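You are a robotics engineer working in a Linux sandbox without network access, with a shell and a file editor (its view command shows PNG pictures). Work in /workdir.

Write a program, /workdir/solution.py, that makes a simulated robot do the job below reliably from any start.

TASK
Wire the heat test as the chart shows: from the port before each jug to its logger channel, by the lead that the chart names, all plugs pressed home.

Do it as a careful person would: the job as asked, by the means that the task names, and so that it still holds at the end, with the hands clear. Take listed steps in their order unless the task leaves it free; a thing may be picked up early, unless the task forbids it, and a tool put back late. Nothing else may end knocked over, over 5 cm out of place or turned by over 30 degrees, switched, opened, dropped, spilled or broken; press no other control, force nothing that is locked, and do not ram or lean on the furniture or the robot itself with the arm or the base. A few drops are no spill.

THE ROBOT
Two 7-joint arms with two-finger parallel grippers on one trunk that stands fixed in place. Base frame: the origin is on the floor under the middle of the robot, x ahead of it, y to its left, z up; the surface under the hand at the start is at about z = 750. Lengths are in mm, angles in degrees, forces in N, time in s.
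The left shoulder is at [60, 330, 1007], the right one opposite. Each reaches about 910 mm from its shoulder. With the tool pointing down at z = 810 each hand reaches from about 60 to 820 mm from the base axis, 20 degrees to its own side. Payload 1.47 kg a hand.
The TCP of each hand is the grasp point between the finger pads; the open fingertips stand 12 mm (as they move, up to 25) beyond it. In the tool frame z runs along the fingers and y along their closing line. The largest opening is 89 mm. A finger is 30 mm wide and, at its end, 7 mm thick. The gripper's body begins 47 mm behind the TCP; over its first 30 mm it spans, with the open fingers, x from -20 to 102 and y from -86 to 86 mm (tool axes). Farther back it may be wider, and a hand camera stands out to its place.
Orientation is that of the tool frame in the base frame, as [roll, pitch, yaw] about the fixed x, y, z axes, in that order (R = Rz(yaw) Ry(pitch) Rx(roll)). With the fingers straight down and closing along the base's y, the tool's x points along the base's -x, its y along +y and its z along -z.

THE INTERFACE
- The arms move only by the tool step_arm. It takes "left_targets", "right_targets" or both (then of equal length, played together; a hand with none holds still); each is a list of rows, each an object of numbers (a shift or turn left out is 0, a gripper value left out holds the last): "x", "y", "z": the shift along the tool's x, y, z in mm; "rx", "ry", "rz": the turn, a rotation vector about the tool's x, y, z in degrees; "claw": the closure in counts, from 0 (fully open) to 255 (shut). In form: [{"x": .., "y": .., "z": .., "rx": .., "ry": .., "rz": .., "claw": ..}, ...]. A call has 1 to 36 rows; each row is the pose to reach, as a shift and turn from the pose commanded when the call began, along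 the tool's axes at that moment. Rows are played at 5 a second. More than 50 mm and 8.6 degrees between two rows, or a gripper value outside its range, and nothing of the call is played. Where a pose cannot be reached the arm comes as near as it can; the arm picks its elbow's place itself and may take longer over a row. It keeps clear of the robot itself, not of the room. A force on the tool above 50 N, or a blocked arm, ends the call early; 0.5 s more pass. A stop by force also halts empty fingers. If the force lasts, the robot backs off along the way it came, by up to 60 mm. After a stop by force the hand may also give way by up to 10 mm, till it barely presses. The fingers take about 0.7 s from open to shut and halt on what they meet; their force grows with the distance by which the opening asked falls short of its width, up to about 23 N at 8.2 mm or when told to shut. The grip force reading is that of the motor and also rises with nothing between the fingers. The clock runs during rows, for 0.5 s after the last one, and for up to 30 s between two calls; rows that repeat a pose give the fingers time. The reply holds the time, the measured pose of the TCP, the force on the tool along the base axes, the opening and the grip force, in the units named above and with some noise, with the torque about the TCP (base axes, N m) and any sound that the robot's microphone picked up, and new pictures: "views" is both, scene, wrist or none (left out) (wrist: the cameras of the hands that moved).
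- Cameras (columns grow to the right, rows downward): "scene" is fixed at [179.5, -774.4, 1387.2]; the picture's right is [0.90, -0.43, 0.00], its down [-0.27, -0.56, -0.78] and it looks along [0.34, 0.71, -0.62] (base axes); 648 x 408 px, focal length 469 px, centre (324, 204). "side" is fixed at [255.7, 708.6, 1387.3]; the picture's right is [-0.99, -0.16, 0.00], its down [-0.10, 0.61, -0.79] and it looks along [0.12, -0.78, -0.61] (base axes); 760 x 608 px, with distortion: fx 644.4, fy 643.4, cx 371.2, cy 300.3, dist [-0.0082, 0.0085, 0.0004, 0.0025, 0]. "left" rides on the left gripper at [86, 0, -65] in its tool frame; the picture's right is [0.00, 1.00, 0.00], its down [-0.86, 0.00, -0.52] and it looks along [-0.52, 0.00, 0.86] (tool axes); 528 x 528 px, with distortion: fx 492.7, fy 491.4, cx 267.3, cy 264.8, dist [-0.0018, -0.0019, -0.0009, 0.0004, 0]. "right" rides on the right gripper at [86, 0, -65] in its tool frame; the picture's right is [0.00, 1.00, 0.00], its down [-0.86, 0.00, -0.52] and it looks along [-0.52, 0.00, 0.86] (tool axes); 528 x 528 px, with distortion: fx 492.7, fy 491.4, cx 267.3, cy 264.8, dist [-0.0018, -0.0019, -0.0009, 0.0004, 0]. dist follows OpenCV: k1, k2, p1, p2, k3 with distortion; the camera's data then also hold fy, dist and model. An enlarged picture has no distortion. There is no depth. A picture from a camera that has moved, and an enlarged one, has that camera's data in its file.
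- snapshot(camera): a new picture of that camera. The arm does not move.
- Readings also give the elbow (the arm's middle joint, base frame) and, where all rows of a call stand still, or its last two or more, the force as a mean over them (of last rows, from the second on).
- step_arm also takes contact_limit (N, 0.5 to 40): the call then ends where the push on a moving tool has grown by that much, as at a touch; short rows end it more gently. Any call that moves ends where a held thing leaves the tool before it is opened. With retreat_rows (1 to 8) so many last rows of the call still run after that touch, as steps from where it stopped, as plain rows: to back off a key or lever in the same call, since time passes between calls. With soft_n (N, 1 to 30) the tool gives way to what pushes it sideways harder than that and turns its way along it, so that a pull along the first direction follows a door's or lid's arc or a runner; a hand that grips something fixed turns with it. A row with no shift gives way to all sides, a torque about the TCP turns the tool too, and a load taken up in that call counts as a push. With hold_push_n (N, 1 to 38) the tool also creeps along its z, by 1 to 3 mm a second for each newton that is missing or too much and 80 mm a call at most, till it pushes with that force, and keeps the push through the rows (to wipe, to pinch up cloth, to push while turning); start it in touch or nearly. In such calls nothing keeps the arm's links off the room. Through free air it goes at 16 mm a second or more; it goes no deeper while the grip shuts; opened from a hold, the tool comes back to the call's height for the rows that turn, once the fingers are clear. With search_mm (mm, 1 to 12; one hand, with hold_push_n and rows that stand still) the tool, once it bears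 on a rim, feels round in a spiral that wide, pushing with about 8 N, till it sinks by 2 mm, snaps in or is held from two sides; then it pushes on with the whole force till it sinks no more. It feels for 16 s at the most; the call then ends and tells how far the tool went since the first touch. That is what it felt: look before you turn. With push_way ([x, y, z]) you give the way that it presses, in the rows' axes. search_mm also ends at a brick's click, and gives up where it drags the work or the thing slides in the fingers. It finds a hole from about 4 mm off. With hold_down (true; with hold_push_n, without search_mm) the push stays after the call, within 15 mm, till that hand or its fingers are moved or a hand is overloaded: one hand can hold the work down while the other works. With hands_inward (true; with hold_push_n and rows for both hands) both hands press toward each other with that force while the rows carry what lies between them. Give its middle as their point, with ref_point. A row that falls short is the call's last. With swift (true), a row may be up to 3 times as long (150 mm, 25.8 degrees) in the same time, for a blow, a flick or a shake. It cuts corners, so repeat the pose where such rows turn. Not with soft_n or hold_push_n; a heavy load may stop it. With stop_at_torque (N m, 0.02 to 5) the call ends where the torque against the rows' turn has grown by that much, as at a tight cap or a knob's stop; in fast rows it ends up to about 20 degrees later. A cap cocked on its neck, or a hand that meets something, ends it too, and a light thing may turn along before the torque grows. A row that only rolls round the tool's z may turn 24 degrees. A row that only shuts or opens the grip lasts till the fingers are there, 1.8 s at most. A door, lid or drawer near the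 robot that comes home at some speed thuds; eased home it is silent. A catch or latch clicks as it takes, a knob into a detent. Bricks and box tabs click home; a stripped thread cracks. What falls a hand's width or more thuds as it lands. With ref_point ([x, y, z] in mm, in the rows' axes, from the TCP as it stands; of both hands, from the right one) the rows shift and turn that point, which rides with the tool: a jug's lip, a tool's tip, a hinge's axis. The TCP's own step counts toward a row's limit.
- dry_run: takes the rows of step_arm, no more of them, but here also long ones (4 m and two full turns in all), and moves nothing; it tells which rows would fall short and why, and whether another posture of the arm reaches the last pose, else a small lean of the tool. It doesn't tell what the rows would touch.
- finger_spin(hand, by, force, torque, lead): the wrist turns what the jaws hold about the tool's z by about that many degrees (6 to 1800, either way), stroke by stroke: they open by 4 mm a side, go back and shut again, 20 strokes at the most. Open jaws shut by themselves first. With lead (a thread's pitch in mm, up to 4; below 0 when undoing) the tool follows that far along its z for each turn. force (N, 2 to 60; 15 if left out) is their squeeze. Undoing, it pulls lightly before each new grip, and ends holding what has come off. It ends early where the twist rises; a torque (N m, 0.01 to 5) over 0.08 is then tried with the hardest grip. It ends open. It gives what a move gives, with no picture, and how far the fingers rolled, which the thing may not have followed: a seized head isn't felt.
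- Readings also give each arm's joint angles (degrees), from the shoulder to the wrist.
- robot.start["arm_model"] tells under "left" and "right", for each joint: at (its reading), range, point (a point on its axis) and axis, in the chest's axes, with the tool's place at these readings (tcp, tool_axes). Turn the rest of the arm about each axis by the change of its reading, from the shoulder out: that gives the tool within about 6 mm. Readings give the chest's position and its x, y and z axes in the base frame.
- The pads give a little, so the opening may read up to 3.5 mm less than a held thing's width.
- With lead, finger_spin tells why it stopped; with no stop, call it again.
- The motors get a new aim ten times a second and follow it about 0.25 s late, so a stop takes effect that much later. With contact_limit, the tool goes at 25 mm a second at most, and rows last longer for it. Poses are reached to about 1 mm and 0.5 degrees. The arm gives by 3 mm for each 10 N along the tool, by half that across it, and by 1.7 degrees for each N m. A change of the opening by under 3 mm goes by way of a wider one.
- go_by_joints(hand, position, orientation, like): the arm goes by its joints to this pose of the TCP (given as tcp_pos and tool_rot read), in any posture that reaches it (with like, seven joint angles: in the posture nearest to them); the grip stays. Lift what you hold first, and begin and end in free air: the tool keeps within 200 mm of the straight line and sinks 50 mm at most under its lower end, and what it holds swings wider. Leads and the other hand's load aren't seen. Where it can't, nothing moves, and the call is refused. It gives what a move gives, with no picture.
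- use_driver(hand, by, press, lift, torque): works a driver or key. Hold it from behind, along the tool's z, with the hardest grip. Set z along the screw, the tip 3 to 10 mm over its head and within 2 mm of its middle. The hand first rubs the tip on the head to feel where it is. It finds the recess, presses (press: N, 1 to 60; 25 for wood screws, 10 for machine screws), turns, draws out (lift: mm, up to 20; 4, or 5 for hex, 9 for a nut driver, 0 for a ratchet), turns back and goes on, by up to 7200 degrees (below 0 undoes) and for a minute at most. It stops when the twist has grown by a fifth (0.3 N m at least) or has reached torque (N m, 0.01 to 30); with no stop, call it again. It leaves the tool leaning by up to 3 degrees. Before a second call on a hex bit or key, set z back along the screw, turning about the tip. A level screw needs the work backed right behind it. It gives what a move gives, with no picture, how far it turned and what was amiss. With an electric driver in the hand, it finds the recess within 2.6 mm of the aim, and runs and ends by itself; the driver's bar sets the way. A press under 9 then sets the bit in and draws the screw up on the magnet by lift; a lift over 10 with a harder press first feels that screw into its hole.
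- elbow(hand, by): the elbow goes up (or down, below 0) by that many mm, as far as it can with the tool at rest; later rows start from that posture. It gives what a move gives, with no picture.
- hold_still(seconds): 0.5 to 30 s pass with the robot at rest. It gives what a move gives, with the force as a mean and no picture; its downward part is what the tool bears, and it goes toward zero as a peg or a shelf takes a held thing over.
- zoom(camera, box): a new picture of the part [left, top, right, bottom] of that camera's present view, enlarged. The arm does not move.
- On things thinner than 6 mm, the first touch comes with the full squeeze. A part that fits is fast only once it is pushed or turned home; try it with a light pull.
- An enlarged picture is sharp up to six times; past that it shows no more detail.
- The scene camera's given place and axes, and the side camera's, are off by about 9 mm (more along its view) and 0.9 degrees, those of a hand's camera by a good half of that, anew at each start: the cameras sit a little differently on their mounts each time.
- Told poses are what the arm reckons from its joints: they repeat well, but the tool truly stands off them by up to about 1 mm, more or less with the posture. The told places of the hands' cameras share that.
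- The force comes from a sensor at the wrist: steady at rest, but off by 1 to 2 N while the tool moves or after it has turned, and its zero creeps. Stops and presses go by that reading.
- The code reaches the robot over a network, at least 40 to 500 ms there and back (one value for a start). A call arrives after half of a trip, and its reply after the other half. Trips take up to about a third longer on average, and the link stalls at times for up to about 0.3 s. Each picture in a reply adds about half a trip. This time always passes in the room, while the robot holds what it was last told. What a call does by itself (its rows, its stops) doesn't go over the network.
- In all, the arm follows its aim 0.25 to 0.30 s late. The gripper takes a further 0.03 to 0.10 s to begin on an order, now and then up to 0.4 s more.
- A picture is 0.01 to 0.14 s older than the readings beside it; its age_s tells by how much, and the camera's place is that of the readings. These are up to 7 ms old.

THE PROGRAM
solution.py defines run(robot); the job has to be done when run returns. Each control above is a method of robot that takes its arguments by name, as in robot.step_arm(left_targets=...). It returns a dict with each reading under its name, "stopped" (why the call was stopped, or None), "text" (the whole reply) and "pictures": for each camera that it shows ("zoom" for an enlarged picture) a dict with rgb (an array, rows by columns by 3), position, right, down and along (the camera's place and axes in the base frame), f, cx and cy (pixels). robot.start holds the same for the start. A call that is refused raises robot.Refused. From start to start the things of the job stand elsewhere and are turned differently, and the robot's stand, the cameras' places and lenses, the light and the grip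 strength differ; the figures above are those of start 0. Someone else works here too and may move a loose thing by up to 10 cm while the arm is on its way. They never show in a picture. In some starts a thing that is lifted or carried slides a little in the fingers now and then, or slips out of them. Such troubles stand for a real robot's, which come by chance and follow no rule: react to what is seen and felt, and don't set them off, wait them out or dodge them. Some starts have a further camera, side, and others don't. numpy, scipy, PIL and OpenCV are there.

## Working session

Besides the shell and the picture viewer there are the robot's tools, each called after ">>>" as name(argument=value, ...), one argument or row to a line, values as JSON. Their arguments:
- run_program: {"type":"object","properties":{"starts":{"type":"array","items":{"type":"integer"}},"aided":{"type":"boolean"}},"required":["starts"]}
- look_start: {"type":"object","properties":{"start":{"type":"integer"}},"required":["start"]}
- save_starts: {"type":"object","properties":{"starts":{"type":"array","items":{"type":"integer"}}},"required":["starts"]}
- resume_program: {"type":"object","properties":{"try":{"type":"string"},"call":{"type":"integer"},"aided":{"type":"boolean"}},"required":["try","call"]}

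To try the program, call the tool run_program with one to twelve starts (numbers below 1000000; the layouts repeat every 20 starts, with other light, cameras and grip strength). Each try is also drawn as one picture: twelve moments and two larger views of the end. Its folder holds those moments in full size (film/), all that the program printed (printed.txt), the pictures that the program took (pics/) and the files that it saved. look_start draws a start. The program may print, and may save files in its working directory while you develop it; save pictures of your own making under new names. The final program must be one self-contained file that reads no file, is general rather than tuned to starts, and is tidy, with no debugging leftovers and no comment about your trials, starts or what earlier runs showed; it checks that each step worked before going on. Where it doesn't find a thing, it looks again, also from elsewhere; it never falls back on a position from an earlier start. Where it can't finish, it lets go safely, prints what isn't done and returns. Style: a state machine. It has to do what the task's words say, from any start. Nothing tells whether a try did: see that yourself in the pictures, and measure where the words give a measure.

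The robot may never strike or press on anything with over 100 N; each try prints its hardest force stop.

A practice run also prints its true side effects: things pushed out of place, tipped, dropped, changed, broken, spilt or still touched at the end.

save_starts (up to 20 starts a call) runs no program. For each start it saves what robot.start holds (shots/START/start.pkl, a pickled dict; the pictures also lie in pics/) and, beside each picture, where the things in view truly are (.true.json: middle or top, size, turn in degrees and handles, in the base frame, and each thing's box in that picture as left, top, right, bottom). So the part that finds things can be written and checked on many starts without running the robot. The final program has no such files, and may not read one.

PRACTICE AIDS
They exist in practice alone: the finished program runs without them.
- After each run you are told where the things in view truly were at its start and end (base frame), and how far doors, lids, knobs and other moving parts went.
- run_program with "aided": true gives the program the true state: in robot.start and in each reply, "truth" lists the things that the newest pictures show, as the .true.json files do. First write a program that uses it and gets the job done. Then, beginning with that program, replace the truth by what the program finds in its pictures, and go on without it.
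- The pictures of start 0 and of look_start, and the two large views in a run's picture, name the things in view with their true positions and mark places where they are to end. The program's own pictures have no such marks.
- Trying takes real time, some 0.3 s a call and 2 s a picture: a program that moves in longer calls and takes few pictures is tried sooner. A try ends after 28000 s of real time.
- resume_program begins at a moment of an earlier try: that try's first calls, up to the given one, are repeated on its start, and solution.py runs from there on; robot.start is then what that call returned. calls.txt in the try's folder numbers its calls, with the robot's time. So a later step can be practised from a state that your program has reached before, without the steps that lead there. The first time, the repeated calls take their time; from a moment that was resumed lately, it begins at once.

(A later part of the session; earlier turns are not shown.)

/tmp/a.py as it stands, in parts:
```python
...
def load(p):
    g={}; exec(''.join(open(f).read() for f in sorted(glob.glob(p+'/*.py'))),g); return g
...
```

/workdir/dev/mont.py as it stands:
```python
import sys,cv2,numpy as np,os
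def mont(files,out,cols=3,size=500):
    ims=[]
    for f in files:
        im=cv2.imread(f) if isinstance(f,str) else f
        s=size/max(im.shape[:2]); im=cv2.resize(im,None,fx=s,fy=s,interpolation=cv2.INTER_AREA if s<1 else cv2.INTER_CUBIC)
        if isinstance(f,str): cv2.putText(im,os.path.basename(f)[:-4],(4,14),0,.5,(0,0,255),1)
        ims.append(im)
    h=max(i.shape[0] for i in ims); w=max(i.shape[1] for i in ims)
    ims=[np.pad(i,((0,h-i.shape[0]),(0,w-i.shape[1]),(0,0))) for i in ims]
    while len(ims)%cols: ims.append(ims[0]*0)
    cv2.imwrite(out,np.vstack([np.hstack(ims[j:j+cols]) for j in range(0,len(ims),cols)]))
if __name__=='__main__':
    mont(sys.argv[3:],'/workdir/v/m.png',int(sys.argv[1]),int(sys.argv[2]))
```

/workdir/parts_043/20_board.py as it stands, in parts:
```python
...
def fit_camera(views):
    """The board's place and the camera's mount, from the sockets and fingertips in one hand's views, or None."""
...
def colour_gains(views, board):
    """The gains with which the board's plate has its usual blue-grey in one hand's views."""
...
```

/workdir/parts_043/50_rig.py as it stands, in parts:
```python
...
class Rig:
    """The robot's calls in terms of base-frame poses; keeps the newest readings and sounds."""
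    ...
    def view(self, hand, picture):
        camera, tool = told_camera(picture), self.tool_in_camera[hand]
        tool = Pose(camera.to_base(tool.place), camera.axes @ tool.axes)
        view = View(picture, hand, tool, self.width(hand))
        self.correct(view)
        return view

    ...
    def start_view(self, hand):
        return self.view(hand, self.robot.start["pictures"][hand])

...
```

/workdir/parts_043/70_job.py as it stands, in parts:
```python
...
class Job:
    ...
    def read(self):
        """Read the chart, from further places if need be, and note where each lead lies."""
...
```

View /workdir/v/m.png

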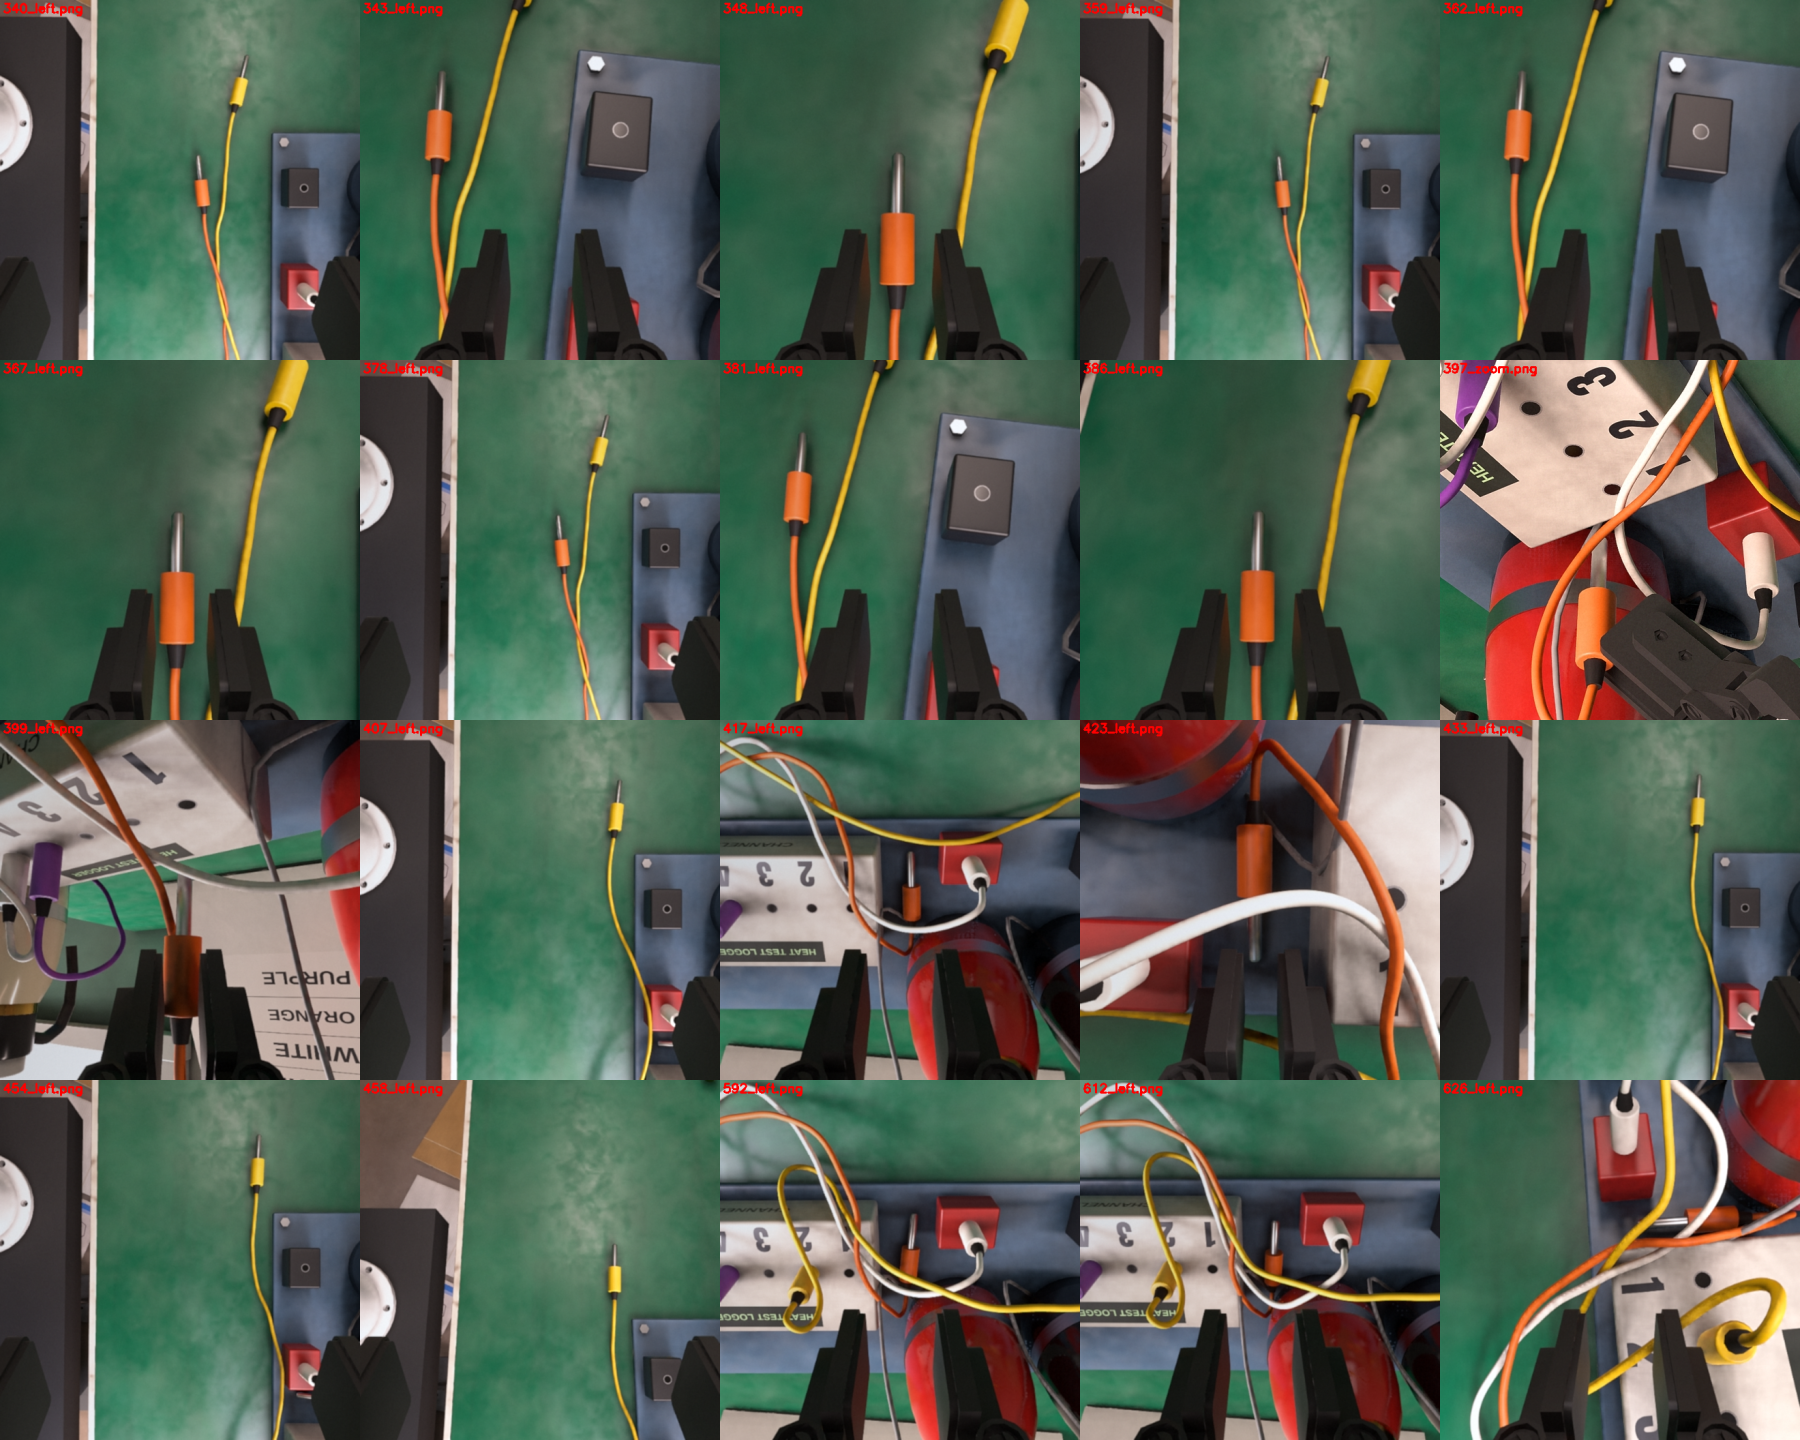

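```bash
cd /workdir && paste <(grep "snapshot\|zoom" runs/043_start145/calls.txt) <(ls runs/043_start145/pics | grep png | grep -v ^000) | sed -n 48,68p; sed -n 312,345p runs/043_start145/calls.txt | tr '\n' ';'; cat dev/mkres.py
```

```text
302 558.3 s snapshot	343_left.png
307 563.3 s snapshot	348_left.png
317 584.1 s snapshot	359_left.png
320 588.3 s snapshot	362_left.png
325 593.9 s snapshot	367_left.png
335 615.6 s snapshot	378_left.png
338 620.2 s snapshot	381_left.png
343 625.0 s snapshot	386_left.png
353 651.1 s zoom	397_zoom.png
355 654.6 s snapshot	399_left.png
363 671.2 s snapshot	407_left.png
366 673.9 s snapshot	410_left.png
369 677.2 s snapshot	413_left.png
372 682.6 s snapshot	417_left.png
378 695.4 s snapshot	423_left.png
388 718.4 s snapshot	433_left.png
391 721.3 s snapshot	437_left.png
394 724.7 s snapshot	440_left.png
399 732.8 s snapshot	445_right.png
402 737.4 s snapshot	448_right.png
408 753.6 s snapshot	454_left.png
312 570.9 s step_arm;313 581.2 s step_arm;314 582.6 s go_by_joints;315 582.8 s dry_run;316 583.9 s step_arm;317 584.1 s snapshot;318 586.0 s dry_run;319 588.1 s step_arm;320 588.3 s snapshot;321 589.0 s dry_run;322 589.2 s dry_run;323 591.3 s step_arm;324 593.7 s step_arm;325 593.9 s snapshot;326 596.9 s step_arm;327 597.8 s step_arm;328 599.2 s step_arm;329 600.5 s step_arm;330 601.6 s step_arm;331 612.0 s step_arm;332 613.4 s go_by_joints;333 613.6 s dry_run;334 615.3 s step_arm;335 615.6 s snapshot;336 617.9 s dry_run;337 620.0 s step_arm;338 620.2 s snapshot;339 620.8 s dry_run;340 621.0 s dry_run;341 622.4 s step_arm;342 624.9 s step_arm;343 625.0 s snapshot;344 628.2 s step_arm;345 629.3 s step_arm;# mkres.py run xfile : builds a resume solution
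import sys,pickle,base64,glob,zlib
log,ex=pickle.load(open('runs/'+sys.argv[1]+'/log.pkl','rb'))
st={k:v for k,v in ex['start'].items() if k not in('truth',)}
st['pictures']={h:{k:v for k,v in st['pictures'][h].items() if k!='rgb'}|{'rgb':__import__('numpy').zeros((528,528,3),'uint8')} for h in('left','right')}
blob=base64.b64encode(zlib.compress(pickle.dumps(dict(start=st,board=ex['board'],boards=ex.get('boards',{}),mounts=ex['mounts'],gains=ex.get('gains')))))
src=''.join(open(f).read() for f in sorted(glob.glob('parts/*.py'))+['dev/tap.py'])
src+=f"\nimport base64,zlib\nOLD=_pickle.loads(zlib.decompress(base64.b64decode({blob!r})))\n"+open(sys.argv[2]).read()
open('solution.py','w').write(src)
```

>>> save_starts(
  starts=[145],
)

```text
shots/145: start.pkl, pics/000_scene.true.json, pics/000_right.true.json, pics/000_left.true.json, pics/000_side.true.json
```

```bash
cd /workdir && cat runs/043_start145/pics/012_left.json; cat > dev/mklog.py <<'EOF'
# mklog.py RUN : makes a log.pkl (calibration only) for a run without the tap
exec(open('/workdir/dev/lib.py').read())
d='runs/'+sys.argv[1]; st=pickle.load(open('/workdir/shots/%s/start.pkl'%re.search(r'start(\d+)',d)[1],'rb'))
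class R: start=st
rig=Rig(R)
def pic(f):
    p=json.load(open(f[:-4]+'.json')); p['rgb']=cv2.imread(f)[:,:,::-1]; return p
F=[f for f in sorted(glob.glob(d+'/pics/*.png')) if '/000_' not in f]
boards={}
for h,G in (('left',F[1:5]),('right',F[6:10])):
    V=[rig.start_view(h)]+[rig.view(h,pic(f)) for f in G]
    for v in V[1:]: v.opening=44.8
    boards[h],rig.mounts[h]=fit_camera(V); rig.gains[h]=colour_gains(V,boards[h])
print(boards,rig.mounts)
pickle.dump(([],dict(board=(boards['left'].origin,boards['left'].yaw),boards={h:(b.origin,b.yaw) for h,b in boards.items()},mounts=rig.mounts,gains=rig.gains,start=st)),open(d+'/log.pkl','wb'))
EOF
python3 dev/mklog.py 043_start145; grep -m3 " w 4[45]" runs/041_start125/trace.txt | cut -c1-150
```

```text
{"position": [226.0, 156.2, 979.7], "right": [0.4975, 0.8674, -0.0021], "down": [0.461, -0.2623, 0.8477], "along": [0.7348, -0.4228, -0.5304], "f": 492.7, "cx": 267.3, "cy": 264.8, "fy": 491.4, "dist": [-0.0018, -0.0019, -0.0009, 0.0004, 0], "model": "radial", "age_s": 0.036}{'left': Board(origin=array([469.6, -20.6, 754.7]), yaw=np.float64(0.5536754638394361)), 'right': Board(origin=array([465.7, -19.4, 750.5]), yaw=np.float64(-0.007087037340869013))} {'left': array([ 1.7, -1.7,  0.7, -0.3, -0.1, -0.2]), 'right': array([1.5, 1.5, 4.8, 0.4, 0.1, 0.3])}
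8 step_arm left {'left_targets': 2} t 18.9 [319.8, 111.5, 960.3] [-180.0, 26.7, 148.6] F [-0.3, 0.3, 0.4] w 44.9 q [-18, -76, 52, 160, 65, 67, 143] e 
11 step_arm left {'left_targets': 6} t 20.9 [432.8, 76.0, 1004.1] [179.8, -6.0, 139.3] F [0.4, 0.8, 0.1] w 44.9 q [-66, -40, 80, 107, 36, 88, 144] e [
14 step_arm left {'left_targets': 8} t 23.3 [465.9, 144.0, 1029.2] [-179.8, -5.8, 94.0] F [0.7, 1.6, 0.6] w 44.9 q [-63, -27, 76, 110, 21, 80, 101] e 
```

```bash
cd /workdir && md5sum solution.py solution_043.py && wc -l parts/*.py && cat parts/20_board.py
```

```text
ec55503145836ed650af08062e2fc690  solution.py
ec55503145836ed650af08062e2fc690  solution_043.py
  150 parts/10_geometry.py
  140 parts/20_board.py
  172 parts/30_plugs.py
   95 parts/40_chart.py
  193 parts/50_rig.py
  116 parts/60_plans.py
  590 parts/70_job.py
 1456 total
# ---------------------------------------------------------------- the board

@dataclass
class Board:
    origin: np.ndarray
    yaw: float

    def to_base(self, points):
        return np.asarray(points, float) @ turn(Z, self.yaw).T + self.origin

    def from_base(self, points):
        return (np.asarray(points, float) - self.origin) @ turn(Z, self.yaw)


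def ring_score(image, per_mm):
    """How well the edges round each pixel of a plan view make a socket's rim, up to 1."""
    smooth = cv2.GaussianBlur(image, (0, 0), 0.35 * per_mm)
    gx, gy = (cv2.Sobel(smooth, cv2.CV_32F, *way) * per_mm / 8 for way in ((1, 0), (0, 1)))
    strength = (gx * gx + gy * gy).sum(2) + 30
    reach = np.arange(-5 * per_mm, 5 * per_mm + 1) / per_mm
    spot = reach[None, :] + 1j * reach[:, None]
    ring = np.exp(-0.5 * ((abs(spot) - SOCKET_RADIUS) / 0.5) ** 2)
    kernel = ring / ring.sum() * np.exp(2j * np.angle(spot))
    return (cv2.filter2D((gx * gx - gy * gy).sum(2) / strength, -1, kernel.real)
            + cv2.filter2D((2 * gx * gy).sum(2) / strength, -1, kernel.imag))


def find_board(views):
    """The board's rough place from the pattern of its ten sockets, or None."""
    xs, ys = np.arange(300.0, 780.0), np.arange(-650.0, 650.0)
    rims = {}
    for height in np.unique(SOCKETS[:, 2]):
        best = np.zeros((len(xs), len(ys)), np.float32)
        for view in views:
            plan, seen = view.colours(level_grid(xs, ys, TABLE_Z + height))
            best = np.maximum(best, ring_score(plan, 1) * seen)
        best = cv2.dilate(np.clip((best - 0.5) / 0.35, 0, 1), np.ones((11, 11)))
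        rims[height] = cv2.GaussianBlur(best, (0, 0), 3)
    top, board = 4.0, None
    for yaw in np.arange(-24.0, 24.1, 1.0):
        total = 0
        for x, y, height in SOCKETS @ turn(Z, yaw).T:
            shift = np.array([[1, 0, -y], [0, 1, -x]])
            total = total + cv2.warpAffine(rims[round(height)], shift, (len(ys), len(xs)))
        _, score, _, (j, i) = cv2.minMaxLoc(total)
        if score > top:
            top, board = score, Board(np.array([xs[i], ys[j], TABLE_Z]), yaw)
    return board


def find_socket(view, place, reach, needed=0.7):
    """The pixel of the socket within reach of this place, or None."""
    per_mm = 4
    span = np.arange(-(reach + 5) * per_mm, (reach + 5) * per_mm + 1) / per_mm
    grid = level_grid(place[0] + span, place[1] + span, place[2])
    plan, seen = view.colours(grid)
    whole = ndimage.minimum_filter(seen, 10 * per_mm + 1, mode="constant")
    score = ring_score(plan, per_mm) * whole
    _, top, _, (j, i) = cv2.minMaxLoc(score)
    if top < needed:
        return None
    near = np.s_[i - 5:i + 6, j - 5:j + 6]
    weight = np.maximum(score[near] - 0.95 * top, 0)
    return view.project(np.tensordot(weight, grid[near], 2) / weight.sum())


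def socket_offset(view, place):
    """How far from this place, across the line of sight, the view shows the socket; zero if it doesn't."""
    uv = find_socket(view, place, 6, needed=0.5)
    if uv is None:
        return np.zeros(3)
    ray = view.rays(uv)
    return view.place + ray * ((place - view.place) @ ray) - place


# A fingertip's outline at this opening, in the tool's plane x = 15: its edges' ends as (y from the pad, z).
SURVEY_OPENING = 45.0
FINGER_EDGES = np.array([[(3.0, 21.8), (6.7, 21.8)], [(7.5, 21.0), (7.5, 7.0)],
                         [(8.3, 5.0), (10.0, 5.0)], [(10.8, 4.0), (10.8, -6.0)]])


def finger_points(view, side, places):
    y, z = np.moveaxis(places, -1, 0)
    return view.tool.to_base(np.stack([np.full_like(y, 15.0), side * (view.opening / 2 + y), z], -1))


def find_finger(view, side, reach):
    """The pixel of the first point of a fingertip's outline, within reach of where it should be, or None."""
    span = np.linspace(-reach, reach, 61)
    shifts = np.stack(np.meshgrid(span, span), -1).reshape(-1, 1, 1, 2)
    places = np.linspace(FINGER_EDGES[:, 0], FINGER_EDGES[:, 1], 6) + shifts
    outward = unit(FINGER_EDGES[:, 1] - FINGER_EDGES[:, 0]) @ [[0, 0.45], [-0.45, 0]]
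    inner, outer = (view.colours(finger_points(view, side, places + way))[0].max(-1) for way in (-outward, outward))
    scores = np.sqrt(np.maximum((outer - inner) / (outer + inner + 20), 0).mean(1)).mean(1)
    if scores.max() < 0.3:
        return None
    return view.project(finger_points(view, side, places[scores.argmax(), 0, 0]))


def fit_camera(views):
    """The board's place and the camera's mount, from the sockets and fingertips in one hand's views, or None."""
    def unpack(p):
        for view in views:
            view.remount(p[4:])
        return Board(p[:3], p[3]), p[4:]

    def misses(p):
        places = unpack(p)[0].to_base(SOCKETS)
        sightings = [(view, places[k], uv) for view, k, uv in sockets] + fingers
        return np.reshape([(view.project(place) - uv) / view.focal * np.linalg.norm(place - view.place)
                           for view, place, uv in sightings], (-1, 2))

    board = find_board(views)
    if board is None:
        return None
    start = fit = np.r_[board.origin, board.yaw, np.zeros(6)]
    spread = np.array([50, 50, 1, 10, 4, 4, 6, 0.5, 0.5, 0.5])
    for reach in (14, 14, 6, 3):
        places = unpack(fit)[0].to_base(SOCKETS)
        sockets = [(view, k, uv) for view in views for k, place in enumerate(places)
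                   if (uv := find_socket(view, place, reach)) is not None]
        fingers = [(view, finger_points(view, side, FINGER_EDGES[0, 0]), uv) for view in views for side in (1, -1)
                   if abs(view.opening - SURVEY_OPENING) < 3 and (uv := find_finger(view, side, reach)) is not None]
        fit = least_squares(lambda p: np.r_[misses(p).ravel(), 0.6 * (p - start) / spread],
                            fit, loss="soft_l1", f_scale=0.7).x
    fitting = np.linalg.norm(misses(fit), axis=1) < 2
    return unpack(fit) if fitting[:len(sockets)].sum() >= 12 and fitting[len(sockets):].sum() >= 4 else None


PLATE_TINT = np.array([0.88, 1.0, 1.15])


def colour_gains(views, board):
    """The gains with which the board's plate has its usual blue-grey in one hand's views."""
    ys = SIDE[views[0].hand] * np.r_[100:140:4, 192:250:4]
    samples = [view.colours(board.to_base(level_grid(np.arange(-50.0, 20.0, 4.0), ys, 9))) for view in views]
    colours = np.vstack([rgb[seen & (rgb.max(2) < 248) & (rgb.min(2) > 40)] for rgb, seen in samples] + [PLATE_TINT])
    return PLATE_TINT / np.median(colours / colours[:, 1:2], 0)
```

```bash
cd /workdir && cat parts/70_job.py
```

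```text
# ---------------------------------------------------------------- the job

# Where a hand's camera looks: target in the board's frame (y toward the hand's own side), distance,
# heading (toward the other side) and slant.
BOARD_LOOKS = [((0, 40, 55), 330, 30, 58), ((0, 60, 55), 300, 40, 25), ((0, 100, 55), 330, 85, 25)]
CHART_LOOKS = [((350, 0, 170), 720, 16, 68), ((350, 0, 190), 700, 6, 58), ((350, 0, 190), 760, 24, 58)]
PLUG_LOOKS = [((-160, 280, 0), 400, 90, 0), ((-160, 410, 0), 420, 90, -12), ((-160, 150, 0), 400, 90, 18)]
STRAY_LOOKS = [((-50, 80, 20), 400, 30, 30), ((-50, 300, 20), 400, 10, 30), ((-110, 200, 20), 440, 60, 45)]
CHECK_LOOK = ((-20, 140, 60), 400, 20, 50)
READY_LOOK = ((-60, 0, 0), 560, 40, 30)
# The x and y, in the board's frame, of the spots on the table that are searched for plugs.
TABLE_SPOTS = np.arange(-264, 120, 2.0), np.arange(-400, 600, 2.0)
# Where glare or a cable hides a socket from the side, it is looked at with another of these headings and slants.
SIDE_LOOKS = [(0, 55), (15, 55), (-18, 47)]

# Where the pin feels for the socket after each look at it, as (ahead, across). Under load the wrist
# gives and the pin skids ahead, so it is set down a little short.
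POKES = [[(-1.2, 0)],
         [(-1.2, 0), (-3.6, 0), (1.2, 0)],
         [(-2.4, 1.8), (-2.4, -1.8), (0, 1.8), (0, -1.8), (-6, 0), (3.6, 0)]]
# Places of the open hand at a standing plug, as (ahead, up) from where it would grip one that is home.
STAND_OFF, CLEAR_OFF = (-32, 40), (-32, 150)
# The ways to take a plug afresh that isn't flush, in turn: a grasp and the places passed before it. All but the
# first comb the fingertips past the plug's foot, to push out a cable caught under it: to either side, forth, back.
UPRIGHT = Grasp(along=-8, lean=89)
REGRIPS = [(Grasp(), [STAND_OFF]),
           (UPRIGHT, [(-18, 125), (-18, -7), (12, -7), (12, 3)]),
           (UPRIGHT, [(33, 125), (33, -7), (2, -7), (2, 3)]),
           (Grasp(), [CLEAR_OFF, STAND_OFF, (-4, 10), (-4, -4), (30, -4), (30, 8)]),
           (Grasp(), [CLEAR_OFF, STAND_OFF, (0, 12), (32, 12), (32, -4), (-8, -4), (-8, 4)])]
FLUSH = 1.0
PRESS_LIMIT, COMB_LIMIT, SNAG_LIMIT = 27.0, 20.0, 12.0
ARM_GIVE = 0.18  # mm for each newton
TRIES_PER_LEAD, REGRIPS_PER_PLUG = 27, 16


class Job:
    """The state machine. Each state does one step, checks it and returns the next state."""

    def __init__(self, robot):
        self.rig = Rig(robot)
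        self.hand = None        # the hand at work; the other one is parked
        self.boards = {}        # the board's place as each arm reckons it
        self.board = None       # that of the hand at work
        self.views = {}         # what was seen, by subject
        self.wiring = {}        # for each lead's colour: its port and its channel
        self.lanes = {}         # for each lead's colour: its x on the table, in the board's frame
        self.loose = []         # the loose plugs, as last seen
        self.mistaken = []      # what was taken for a plug of a wanted lead, and was none
        self.filled = {}        # for each socket with a plug in it: the hand that put it there
        self.mouths = {}        # and where that hand saw the socket's mouth
        self.pressed = set()    # those whose plugs were heard or felt to go home
        self.seated = set()     # those whose plugs were then seen to sit flush
        self.tries = Counter()
        self.regrips = Counter()  # of the plug in each socket
        self.grasps = []        # those tried since a plug was last lifted, each with its lead's colour
        # The plug in work: where it is and is to go, and how it is held.
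        self.colour = self.plug = self.socket = self.mouth = self.heading = self.grasp = self.held = None

    def run(self):
        state = self.survey
        while state:
            state = state()

    # ------------------------------------------------------------ helpers

    def park(self, hand):
        pose = camera_pose([370, 640 * SIDE[hand], TABLE_Z], 400, -60 * SIDE[hand], 10)
        return self.rig.swing(hand, pose, REST_POSTURE) or self.rig.travel(hand, pose)

    def rise(self):
        """Bring the working hand up to where it may swing. If a lead holds it back, let that slide off."""
        rig, hand = self.rig, self.hand
        for opening in (OPEN, SNUG, OPEN, SNUG):
            pose = rig.pose(hand)
            height = pose.place[2] - TABLE_Z
            if height > 250 or rig.move(hand, pose.shifted((280 - height) * Z), contact_limit=SNAG_LIMIT):
                return
            slack = rig.pose(hand).shifted(30 * unit(rig.force(hand) - 3 * Z))
            rig.move(hand, slack, contact_limit=SNAG_LIMIT)
            upright = turn(np.cross(slack.axes[:, 2], -Z), np.degrees(1)) @ slack.axes
            self.go(Pose(slack.place, upright), opening=opening, contact_limit=SNAG_LIMIT)

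    def use(self, hand):
        if self.hand:
            self.rise()
        if self.hand != hand:
            self.park(OTHER[hand])
        self.hand, self.board = hand, self.boards[hand]

    def look_pose(self, target, distance, heading, slant):
        target = self.board.to_base(np.multiply(target, [1, SIDE[self.hand], 1]))
        return camera_pose(target, distance, self.board.yaw - heading * SIDE[self.hand], slant)

    def tour(self, hand, looks, opening=OPEN):
        """Put this hand to work and give a view from each of the looks that it reaches."""
        self.use(hand)
        self.rig.swing(hand, self.look_pose(*looks[0]))
        for look in looks:
            if self.rig.travel(hand, self.look_pose(*look), opening=opening, settle=1):
                yield self.rig.look(hand)

    def space(self, on_table=False):
        """What is in the hand's way; for work on the table that includes the probe wires and other loose plugs."""
        standing = [Plug(None, self.board.to_base(SOCKETS[k]), -Z) for k in self.filled if k != self.socket]
        if not on_table:
            return Space(self.board, standing)
        loose = [plug for plug in self.loose if plug.colour != self.colour]
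        return Space(self.board, standing + loose, FIXTURES + PROBE_WIRES)

    def passable(self, *poses, opening=AJAR):
        return (self.space().admits([self.rig.pose(self.hand), *poses], opening)
                and self.rig.can_move(self.hand, *poses))

    def go(self, *poses, opening, **options):
        return (self.passable(*poses, opening=opening)
                and self.rig.move(self.hand, *poses, opening=opening, settle=1, **options))

    def haul(self, *poses):
        """Move with a lead in the hand; stop if it snags."""
        return self.rig.move(self.hand, *poses, step=25, settle=1, contact_limit=SNAG_LIMIT)

    def note_plugs(self, view, heights=(BODY_RADIUS,), tilt=3.0):
        """The loose plugs in this view, the surest first."""
        found = []
        for height, colour in itertools.product(heights, filter(self.open_sockets, self.wiring)):
            found += find_plugs(view, colour, self.board.to_base(level_grid(*TABLE_SPOTS, height)), tilt)
        standing = self.board.to_base(SOCKETS[list(self.filled)] + 15 * Z) - view.place
        found = [plug for plug in distinct(found, -15.0) if plug.score > (0.67 if LEAD_HUES[plug.colour] else 0.82)
                 and (np.linalg.norm(np.cross(standing, unit(plug.at(-15.0) - view.place)), axis=1) > 12).all()]
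        self.loose = ([plug for plug in self.loose if not view.shows(plug.at([-46, 30]))]
                      + [plug for plug in found if plug.score > 0.87])
        return found

    def ruled_out(self, plug):
        """Whether a closer look has lately shown this to be no such plug, and it is no surer now than then."""
        return any(other.colour == plug.colour and other.score + 0.1 > plug.score
                   and np.linalg.norm(other.shoulder - plug.shoulder) < 15 for other in self.mistaken[-6:])

    def open_sockets(self, colour):
        """The lead's sockets that are neither done nor given up."""
        return [socket for socket in self.wiring[colour]
                if socket not in self.seated and self.regrips[socket] < REGRIPS_PER_PLUG]

    def sags_clear(self, colour):
        """Whether the lead, once it is strung, hangs with its middle over no socket that is still to be filled."""
        empty = [socket for other in self.wiring if other != colour for socket in self.open_sockets(other)]
        return bool((abs(SOCKETS[empty, 1] - SOCKETS[list(self.wiring[colour]), 1].mean()) > 12).all())

    def levelled(self, plug):
        """The plug laid exactly on the table, or None if it doesn't lie about so."""
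        middle, way = self.board.from_base(plug.at(-15.0)), unit(plug.way * [1, 1, 0])
        if middle[2] > BODY_RADIUS + 5 or angle_between(way, plug.way) > 8:
            return None
        return replace(plug, shoulder=self.board.to_base([*middle[:2], BODY_RADIUS]) + 15 * way, way=way)

    def holds(self):
        return self.rig.shut[self.hand] and -1.5 < self.rig.width(self.hand) - self.grasp.width < 2.5

    def over_socket(self, shift, heading=None):
        """The tool's pose that holds the plug upright, its tip shifted so from the socket's mouth."""
        side = turn(Z, self.heading if heading is None else heading) @ -X
        return holding_pose(self.held, self.mouth + shift, -Z, side)

    def headings(self):
        """The ways in which the hand can point at the socket, clear of the plugs beside it."""
        space = self.space()
        inward = [32, 42, 24, 15, 52, 5, -10, 65]
        if self.grasp == UPRIGHT:
            inward = [90, 80]
        elif self.socket >= len(CHANNELS) and self.hand == "right":
            inward = [-22] + sorted(inward)  # away from the probe wire
        headings = self.board.yaw - SIDE[self.hand] * np.array(inward)
        return [heading for heading in headings if space.room(self.over_socket(-15 * Z, heading), 18) > 0.5]

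    def at_plug(self, *places):
        """The tool's poses at these places (ahead, up) from its grip on a plug that is home."""
        return [self.over_socket(turn(Z, self.heading) @ [ahead, 0, up - PIN_LENGTH]) for ahead, up in places]

    def comb(self, path):
        """Take the open fingers along a path, each leg from where the last one stopped. That may lift plugs nearby."""
        rig, hand = self.rig, self.hand
        if not rig.move(hand, path[0], step=20, opening=SNUG, contact_limit=SNAG_LIMIT):
            return
        for here, there in itertools.pairwise(pose.place for pose in path):
            limit = COMB_LIMIT if abs(there[2] - here[2]) < 1 else SNAG_LIMIT
            rig.move(hand, Pose(rig.pose(hand).place + there - here, path[0].axes), step=3, contact_limit=limit)
            self.doubt({k for k in self.seated if np.linalg.norm(SOCKETS[k] - SOCKETS[self.socket]) < 40})

    def doubt(self, sockets):
        """Have the plugs in these sockets pressed and checked again."""
        self.seated -= sockets
        self.pressed -= sockets

    def side_views(self):
        """The socket and the pin over it as the other hand sees them, across this hand's line of sight.

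        Gives one view at most, shifted so that both hands agree on the socket's place.
        """
        other, views = OTHER[self.hand], []
        mouth = self.boards[other].to_base(SOCKETS[self.socket])
        across = min(90 + (self.heading - self.board.yaw) * SIDE[self.hand], 75)
        for aside, slant in np.roll(SIDE_LOOKS, -self.tries["looks at the socket"], 0):
            pose = camera_pose(mouth + 30 * Z, 420, self.board.yaw + (across + aside) * SIDE[self.hand], slant)
            if self.rig.swing(other, pose) and self.rig.move(other, pose, settle=1):
                views = [self.rig.zoom(other)]
                offset = socket_offset(views[0], mouth)
                views[0].place += self.mouth - mouth - offset
                if offset.any():
                    break
        self.park(other)
        return views

    def fit_standing(self, view, colour, socket):
        """The plug as it stands in this socket, and by how much it stands proud."""
        mouth = self.mouths[socket]
        plug = fit_plug([view], Plug(colour, mouth + 3 * Z, -Z), np.diag([0.7, 0.7, 10]), [0.3 * X], pin=False)
        return plug, plug.shoulder[2] - mouth[2]

    # ------------------------------------------------------------ states

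    def survey(self):
        """Find the board roughly, then look at it, the chart and the leads with each hand."""
        self.tries["survey"] += 1
        if self.tries["survey"] > 4:
            return self.finish
        views = self.views.setdefault("board", [self.rig.start_view(hand) for hand in SIDE])
        found = find_board(views)
        # Till the board is found, look from well above, farther ahead each time.
        rough = found or Board(np.array([380.0 + 70 * self.tries["survey"], 0, TABLE_Z + 120]), 0.0)
        self.boards, self.rig.space = dict.fromkeys(SIDE, rough), Space(rough)
        self.views.update(chart=[], leads=[])
        for hand in SIDE:
            self.views["chart"] += self.tour(hand, CHART_LOOKS[:1])
            views += self.tour(hand, BOARD_LOOKS, SURVEY_OPENING)
            self.views["leads"] += self.tour(hand, PLUG_LOOKS[:1], SURVEY_OPENING)
        views += self.views["leads"]
        return self.calibrate if found else self.survey

    def calibrate(self):
        """For each hand, fit the board's exact place and the camera's mount and colour cast."""
        for hand in SIDE:
            views = [view for view in self.views["board"] if view.hand == hand]
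            if fit := fit_camera(views):
                self.boards[hand], self.rig.mounts[hand] = fit
                self.rig.gains[hand] *= colour_gains(views, self.boards[hand])
            for view in views + self.views["chart"]:
                self.rig.correct(view)
            if not fit:
                return self.survey
        self.use(self.hand)
        return self.read

    def read(self):
        """Read the chart, from further places if need be, and note where each lead lies."""
        labels, ports = (find(self.views["board"], self.boards) for find in (channel_labels, port_colours))
        if not labels or ports is None:
            return self.survey
        views = itertools.chain(self.views["chart"], *(self.tour(hand, CHART_LOOKS[1:]) for hand in SIDE))
        self.wiring = next(filter(None, (read_chart(view, self.board, labels, ports) for view in views)), {})
        for view in self.views["leads"]:
            self.note_plugs(view)
        for colour in self.wiring:
            xs = [self.board.from_base(plug.at(-40.0))[0] for plug in self.loose if plug.colour == colour]
            self.lanes[colour] = np.mean(xs or PLUG_LOOKS[0][0][0])
        return self.choose if self.wiring else self.survey

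    def choose(self):
        """Go on with a lead, or take the one nearest the board. One that gives trouble or sags badly waits."""
        waiting = [colour for colour in filter(self.open_sockets, self.wiring) if self.tries[colour] < TRIES_PER_LEAD]
< truncated lines 271-327 >
... 500
        failed = [grasp for colour, grasp in self.grasps if colour == self.colour]
        for lowest, grasp in itertools.product((4.5, 11), GRASPS):
            if grasp in failed or sum(other.along == grasp.along for other in failed) > 2 or any(
                    space.room(grasp.pose(plug, height), grasp.opening) < 0.1 for height in (lowest, 15, 60)):
                continue
            self.grasp, path = grasp, [grasp.pose(plug, 60), grasp.pose(plug, 22)]
            for hand in sorted(SIDE, key=lambda hand: -SIDE[hand] * leftward):
                if self.rig.arms[hand].posture(grasp.pose(plug)) is None:
                    continue
                if hand != self.hand or not self.rig.pose(hand).near(path[0], 300, 50) or not self.passable(*path):
                    self.use(hand)
                    self.rig.swing(hand, path[0].shifted((TABLE_Z + 320 - path[0].place[2]) * Z - 30 * X))
                if self.passable(*path, opening=grasp.opening):
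                    self.grasps.append((self.colour, grasp))
                    over = (self.rig.move(hand, path[0], opening=grasp.opening)
                            and self.rig.move(hand, path[1], settle=1, contact_limit=5))
                    return self.aim if over else self.choose
        self.tries[self.colour] += 2
        self.grasps.clear()
        return self.choose

    def aim(self):
        """Take a last look from just over the plug."""
        view, up, lying = self.rig.look(self.hand), self.grasp.up(self.plug), self.levelled(self.plug)
        views, rise = ([view], 0.5) if lying else ([self.views["plug"][-1], view], 3)
        plug = fit_plug(views, self.plug, np.diag([2.5, 2.5, rise]), [3 * up, 2 * rise * np.cross(up, self.plug.way)],
                        stiffness=0.001, tail=False)
        if plug.score < 0.7 or colour_of(view, plug) != self.colour:
            return self.choose
        self.plug = self.levelled(plug) or plug
        return self.pinch

    def pinch(self):
        """Lower the fingers round the plug, narrow them so that no cable gets in, touch down and shut them."""
        rig, hand, grasp, up = self.rig, self.hand, self.grasp, self.grasp.up(self.plug)
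        rig.move(hand, grasp.pose(self.plug, 18), grasp.pose(self.plug, 5.5), step=2, contact_limit=3)
        rig.grip(hand, grasp.width + 1.5)
        rig.move(hand, grasp.pose(self.plug, -2), step=1.5, contact_limit=3)
        short = (rig.pose(hand).place - grasp.pose(self.plug).place) @ up
        if short > 6:
            return self.drag if short < 2 * BODY_RADIUS else self.back_off
        rig.grip(hand, 0)
        if abs(rig.width(hand) - grasp.width) > 1.2:
            return self.back_off
        held = self.plug.within(rig.pose(hand))
        self.held = replace(held, shoulder=held.shoulder * [1, 0, 1], way=unit(held.way * [1, 0, 1]))
        return self.lift

    def drag(self):
        """The fingers came down on something beside the plug: push it aside between them."""
        pose = self.rig.pose(self.hand).shifted(1.0 * Z)
        across = unit(pose.axes[:, 1] * [1, 1, 0])
        middle = self.board.to_base([PLUG_LOOKS[0][0][0], 0, 0])
        across *= np.sign(across @ ((middle - self.plug.shoulder) * [1, 0.1, 0]))
        self.rig.move(self.hand, pose, pose.shifted(30 * across), step=4, contact_limit=8)
        return self.back_off

    def lift(self):
        """Lift the plug; from on or beside the board, bring it out in front of that."""
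        pose, (x, _, z) = self.rig.pose(self.hand), self.board.from_base(self.plug.at(-15.0))
        if x < -65:
            path = [pose.shifted(max(58 - z, 10) * Z - 15 * self.plug.way)]
        else:
            path = [pose.shifted(max(125 - z, 10) * Z + ahead * X) for ahead in (0, -130 - x)]
        if not self.haul(*path) or not self.holds():
            return self.back_off
        self.grasps.clear()
        self.tries["looks at the socket"] = 0
        return self.carry if self.grasp.inserts else self.lay_down

    def carry(self):
        """Stand the plug upright in front of its socket and bring it over that."""
        self.mouth, side = self.board.to_base(SOCKETS[self.socket]), SIDE[self.hand]
        before = turn(Z, self.board.yaw) @ [-102 - SOCKETS[self.socket, 0], 10 * side, 60]
        for self.heading in self.headings():
            path = [self.over_socket(before, self.board.yaw - 60 * side),
                    self.over_socket(45 * Z), self.over_socket(22 * Z)]
            if self.passable(*path, self.over_socket(0 * Z)):
                return self.align if self.haul(*path) else self.back_off
        return self.lay_down

    def align(self):
        """See with both hands' cameras how the plug sits in the fingers now, and where the socket is."""
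        if not self.holds() or not self.rig.pose(self.hand).near(self.over_socket(22 * Z), 10, 5):
            return self.back_off
        others, view = self.side_views(), self.rig.look(self.hand)
        self.mouth = self.mouth + socket_offset(view, self.mouth)
        plug, hinge = self.held.out_of(view.tool), view.tool.axes[:, 1]
        normal = np.cross(hinge, plug.way)
        plug = fit_plug([view, *others], plug, [4 * plug.way, hinge, 2 * len(others) * normal],
                        [normal, 8 * len(others) * hinge], pivot=-22.0, tail=False)
        self.held = plug.within(view.tool)
        turned = angle_between(self.held.way, Grasp().held(self.colour).way)
        fit_to_enter = self.holds() and turned < 13 and colour_of(view, plug, 0.4) in (self.colour, "white")
        return self.enter if fit_to_enter else self.back_off

    def enter(self):
        """Feel the pin into the socket."""
        rig, hand = self.rig, self.hand
        for offset in POKES[self.tries["looks at the socket"]]:
            shift = turn(Z, self.heading) @ [*offset, 0]
            above, inside = self.over_socket(shift + 5 * Z), self.over_socket(shift - 8 * Z)
            if not rig.move(hand, above, step=5, contact_limit=6):
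                break
            rig.move(hand, above.shifted(-3 * Z), inside, step=1.5, contact_limit=11)
            if not self.holds():
                return self.back_off
            if rig.pose(hand).place[2] < inside.place[2] + 2.5:
                self.filled[self.socket], self.mouths[self.socket] = hand, self.mouth
                return self.press
            rig.move(hand, rig.pose(hand).shifted(6 * Z))
        self.tries["looks at the socket"] += 1
        rig.move(hand, self.over_socket(22 * Z), step=10, settle=1)
        return self.align if self.tries["looks at the socket"] < len(POKES) else self.back_off

    def press(self):
        """Push the plug in by steps, giving way sideways so that it cannot jam, till it snaps home."""
        rig, hand = self.rig, self.hand
        snaps, force = rig.sounds["snap"], rig.force(hand)
        for _ in range(16):
            force = rig.nudge(hand, ARM_GIVE * force * [1, 1, 0] - np.clip(0.3 * (PRESS_LIMIT - force[2]), 0, 4) * Z)
            proud = self.held.out_of(rig.pose(hand)).shoulder[2] - self.mouth[2]
            if rig.sounds["snap"] > snaps or not self.holds() or proud < -8:
                break
        if rig.sounds["snap"] > snaps:
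            force = rig.nudge(hand, ARM_GIVE * force * [1, 1, 0] - 1.5 * Z)
            self.pressed.add(self.socket)
        elif self.regrips[self.socket] and force[2] > 0.7 * PRESS_LIMIT:
            self.pressed.add(self.socket)
        rig.nudge(hand, ARM_GIVE * force)
        return self.release

    def release(self):
        """Let go and draw the hand back the way it points."""
        self.rig.grip(self.hand, SNUG + 2)
        self.rig.move(self.hand, *self.at_plug(STAND_OFF), step=20, settle=1)
        return self.revisit if self.grasp == UPRIGHT else self.verify

    def verify(self):
        """See whether the plug sits flush on its socket, less strictly the more often it was combed and pressed."""
        self.plug, proud = self.fit_standing(self.rig.look(self.hand), self.colour, self.socket)
        if self.socket in self.pressed and self.plug.score > 0.4 and proud < FLUSH + self.regrips[self.socket] / 20:
            self.seated.add(self.socket)
            return self.withdraw
        worth_another_try = self.socket in self.filled and self.socket in self.open_sockets(self.colour)
        return self.regrip if worth_another_try else self.withdraw

    def withdraw(self):
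        """Take the hand up and away from the board."""
        self.rise()
        self.rig.travel(self.hand, self.look_pose(*READY_LOOK), opening=OPEN)
        return self.choose

    def revisit(self):
        """Go back to a plug that stands in its socket, but may not be home."""
        self.use(self.filled[self.socket])
        self.grasp, self.held, self.mouth = Grasp(), Grasp().held(self.colour), self.mouths[self.socket]
        self.rig.swing(self.hand, self.look_pose(*READY_LOOK))
        for self.heading in self.headings():
            if self.go(*self.at_plug(CLEAR_OFF, STAND_OFF), opening=SNUG):
                return self.verify
        return self.choose

    def regrip(self):
        """Take the standing plug afresh. If it is as proud as a cable is thick, comb that out from under it."""
        rig, hand, (rounds, count) = self.rig, self.hand, divmod(self.regrips[self.socket], len(REGRIPS))
        self.regrips[self.socket] += 1
        self.mouth = np.r_[self.plug.shoulder[:2], self.mouths[self.socket][2]]
        proud = max(self.plug.shoulder[2] - self.mouth[2], 0) if self.plug.score > 0.4 else 10
        self.grasp, stroke = REGRIPS[count if proud < 7 else 0]
        self.held = self.grasp.held(self.colour)
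        # The headings squarest to the board come first; each round of regrips begins with another.
        headings = sorted(self.headings(), key=lambda heading: abs(np.sin(np.radians(2 * (heading - self.board.yaw)))))
        for self.heading in np.roll(headings, -2 * rounds):
            *path, goal = self.at_plug(*stroke, (0, proud))
            if not any(self.space().admits([*path, goal], opening) for opening in (SNUG - 3, SNUG + 1)):
                continue
            if stroke[0] != STAND_OFF:
                self.rise()
                rig.swing(hand, path[0].shifted(70 * Z))
            if self.passable(path[0], opening=SNUG - 3) and rig.can_move(hand, *path, goal):
                self.comb(path)
                return self.seize if any(rig.move(hand, goal, step=3, contact_limit=SNAG_LIMIT)
                                         and rig.pose(hand).near(goal, 2.5, 3) for _ in range(3)) else self.release
        return self.revisit

    def seize(self):
        """Shut the fingers on the standing plug; if they meet nothing, it is no longer in its socket."""
        self.rig.grip(self.hand, 0)
        if self.rig.width(self.hand) < PIN_RADIUS:
            del self.filled[self.socket], self.regrips[self.socket]
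            self.pressed.discard(self.socket)
        return self.press if self.holds() else self.release

    def lay_down(self):
        """Lay the plug on a free spot of the table, its pin outward, to take it afresh."""
        rig, hand, (port, channel) = self.rig, self.hand, self.wiring[self.colour]
        side = np.sign(SOCKETS[port, 1]) * (1 if self.socket == port else -1)
        far = np.clip(400 - abs(SOCKETS[port, 1]), 0, 250) if self.socket == channel and port in self.filled else 250
        now = np.cross(Z, rig.pose(hand).axes[:, 1]) * self.grasp.facing
        wanted = turn(Z, self.board.yaw) @ Y * side
        swing = np.degrees(np.arctan2(np.cross(now, wanted)[2], now @ wanted))
        spots = sorted(itertools.product(range(-220, -110, 8), (0, -40, 40)),
                       key=lambda spot: abs(spot[0] - self.lanes[self.colour]) + abs(spot[1]))
        space = self.space(on_table=True)
        for part in (1, 0.7, 0.4, 0):
            way = turn(Z, part * swing) @ unit(now)
            plugs = (Plug(None, self.board.to_base([x, side * (far + y), BODY_RADIUS]) + 15 * way, way)
                     for x, y in spots)
            poses = (holding_pose(self.held, plug.at(PIN_LENGTH), way, Z) for plug in plugs
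                     if part < 1 or space.room(Grasp().pose(plug, 6), 30) > 5)
            free = (pose for pose in poses
                    if min(space.room(pose.shifted(8 * Z + 20 * way), 30), space.room(pose.shifted(8 * Z), 10)) > 3)
            paths = ([pose.shifted(70 * Z), pose.shifted(25 * Z)] for pose in itertools.islice(free, 5))
            if path := next((path for path in paths if self.passable(*path)), None):
                self.haul(*path)
                break
        pose = rig.pose(hand)
        rig.move(hand, pose.shifted((TABLE_Z + 15 - pose.place[2]) * Z), step=3, contact_limit=3)
        rig.grip(hand, self.grasp.opening)
        return self.choose

    def back_off(self):
        """After a step that failed: lay down what is still held, else open the fingers; then begin afresh."""
        if not self.holds() or self.rig.pose(self.hand).place[2] < TABLE_Z + 50:
            self.rig.grip(self.hand, max(self.grasp.opening, self.rig.width(self.hand) + 5))
            return self.choose
        raised = self.rig.pose(self.hand).shifted(35 * Z)
        ahead = min(-120 - self.board.from_base(raised.place)[0], 0)
        self.haul(raised, raised.shifted(ahead * X))
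        return self.lay_down

    def inspect(self):
        """Look at all plugs. Go back to any that isn't seen in its place, and to all if one was heard to pop."""
        self.tries["inspect"] += 1
        views = [view for hand in (self.hand, OTHER[self.hand]) for view in self.tour(hand, [CHECK_LOOK])]
        popped = self.rig.sounds.pop("pop", 0)
        doubts = set()
        for colour, sockets in self.wiring.items():
            for socket in self.seated.intersection(sockets):
                mouth = self.board.to_base(SOCKETS[socket])
                fits = [self.fit_standing(view, colour, socket) for view in views
                        if view.shows([mouth, mouth + 40 * Z])]
                seen = any(plug.score > 0.4 and proud < 9 for plug, proud in fits)
                if popped or not seen and self.tries["inspect"] == 1:
                    doubts.add(socket)
        self.doubt(doubts)
        return self.choose if doubts else self.finish

    def finish(self):
        """Park the hand and tell what is not done."""
        self.rise()
        self.park(self.hand)
        if not self.wiring:
            print("Not done: the board was not found or the chart not read.")
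        for colour, sockets in self.wiring.items():
            for socket in set(sockets) - self.seated:
                place = f"channel {socket + 1}" if socket < len(CHANNELS) else "its jug's port"
                print(f"Not done: the {colour} lead is not home in {place}.")


def run(robot):
    Job(robot).run()
```

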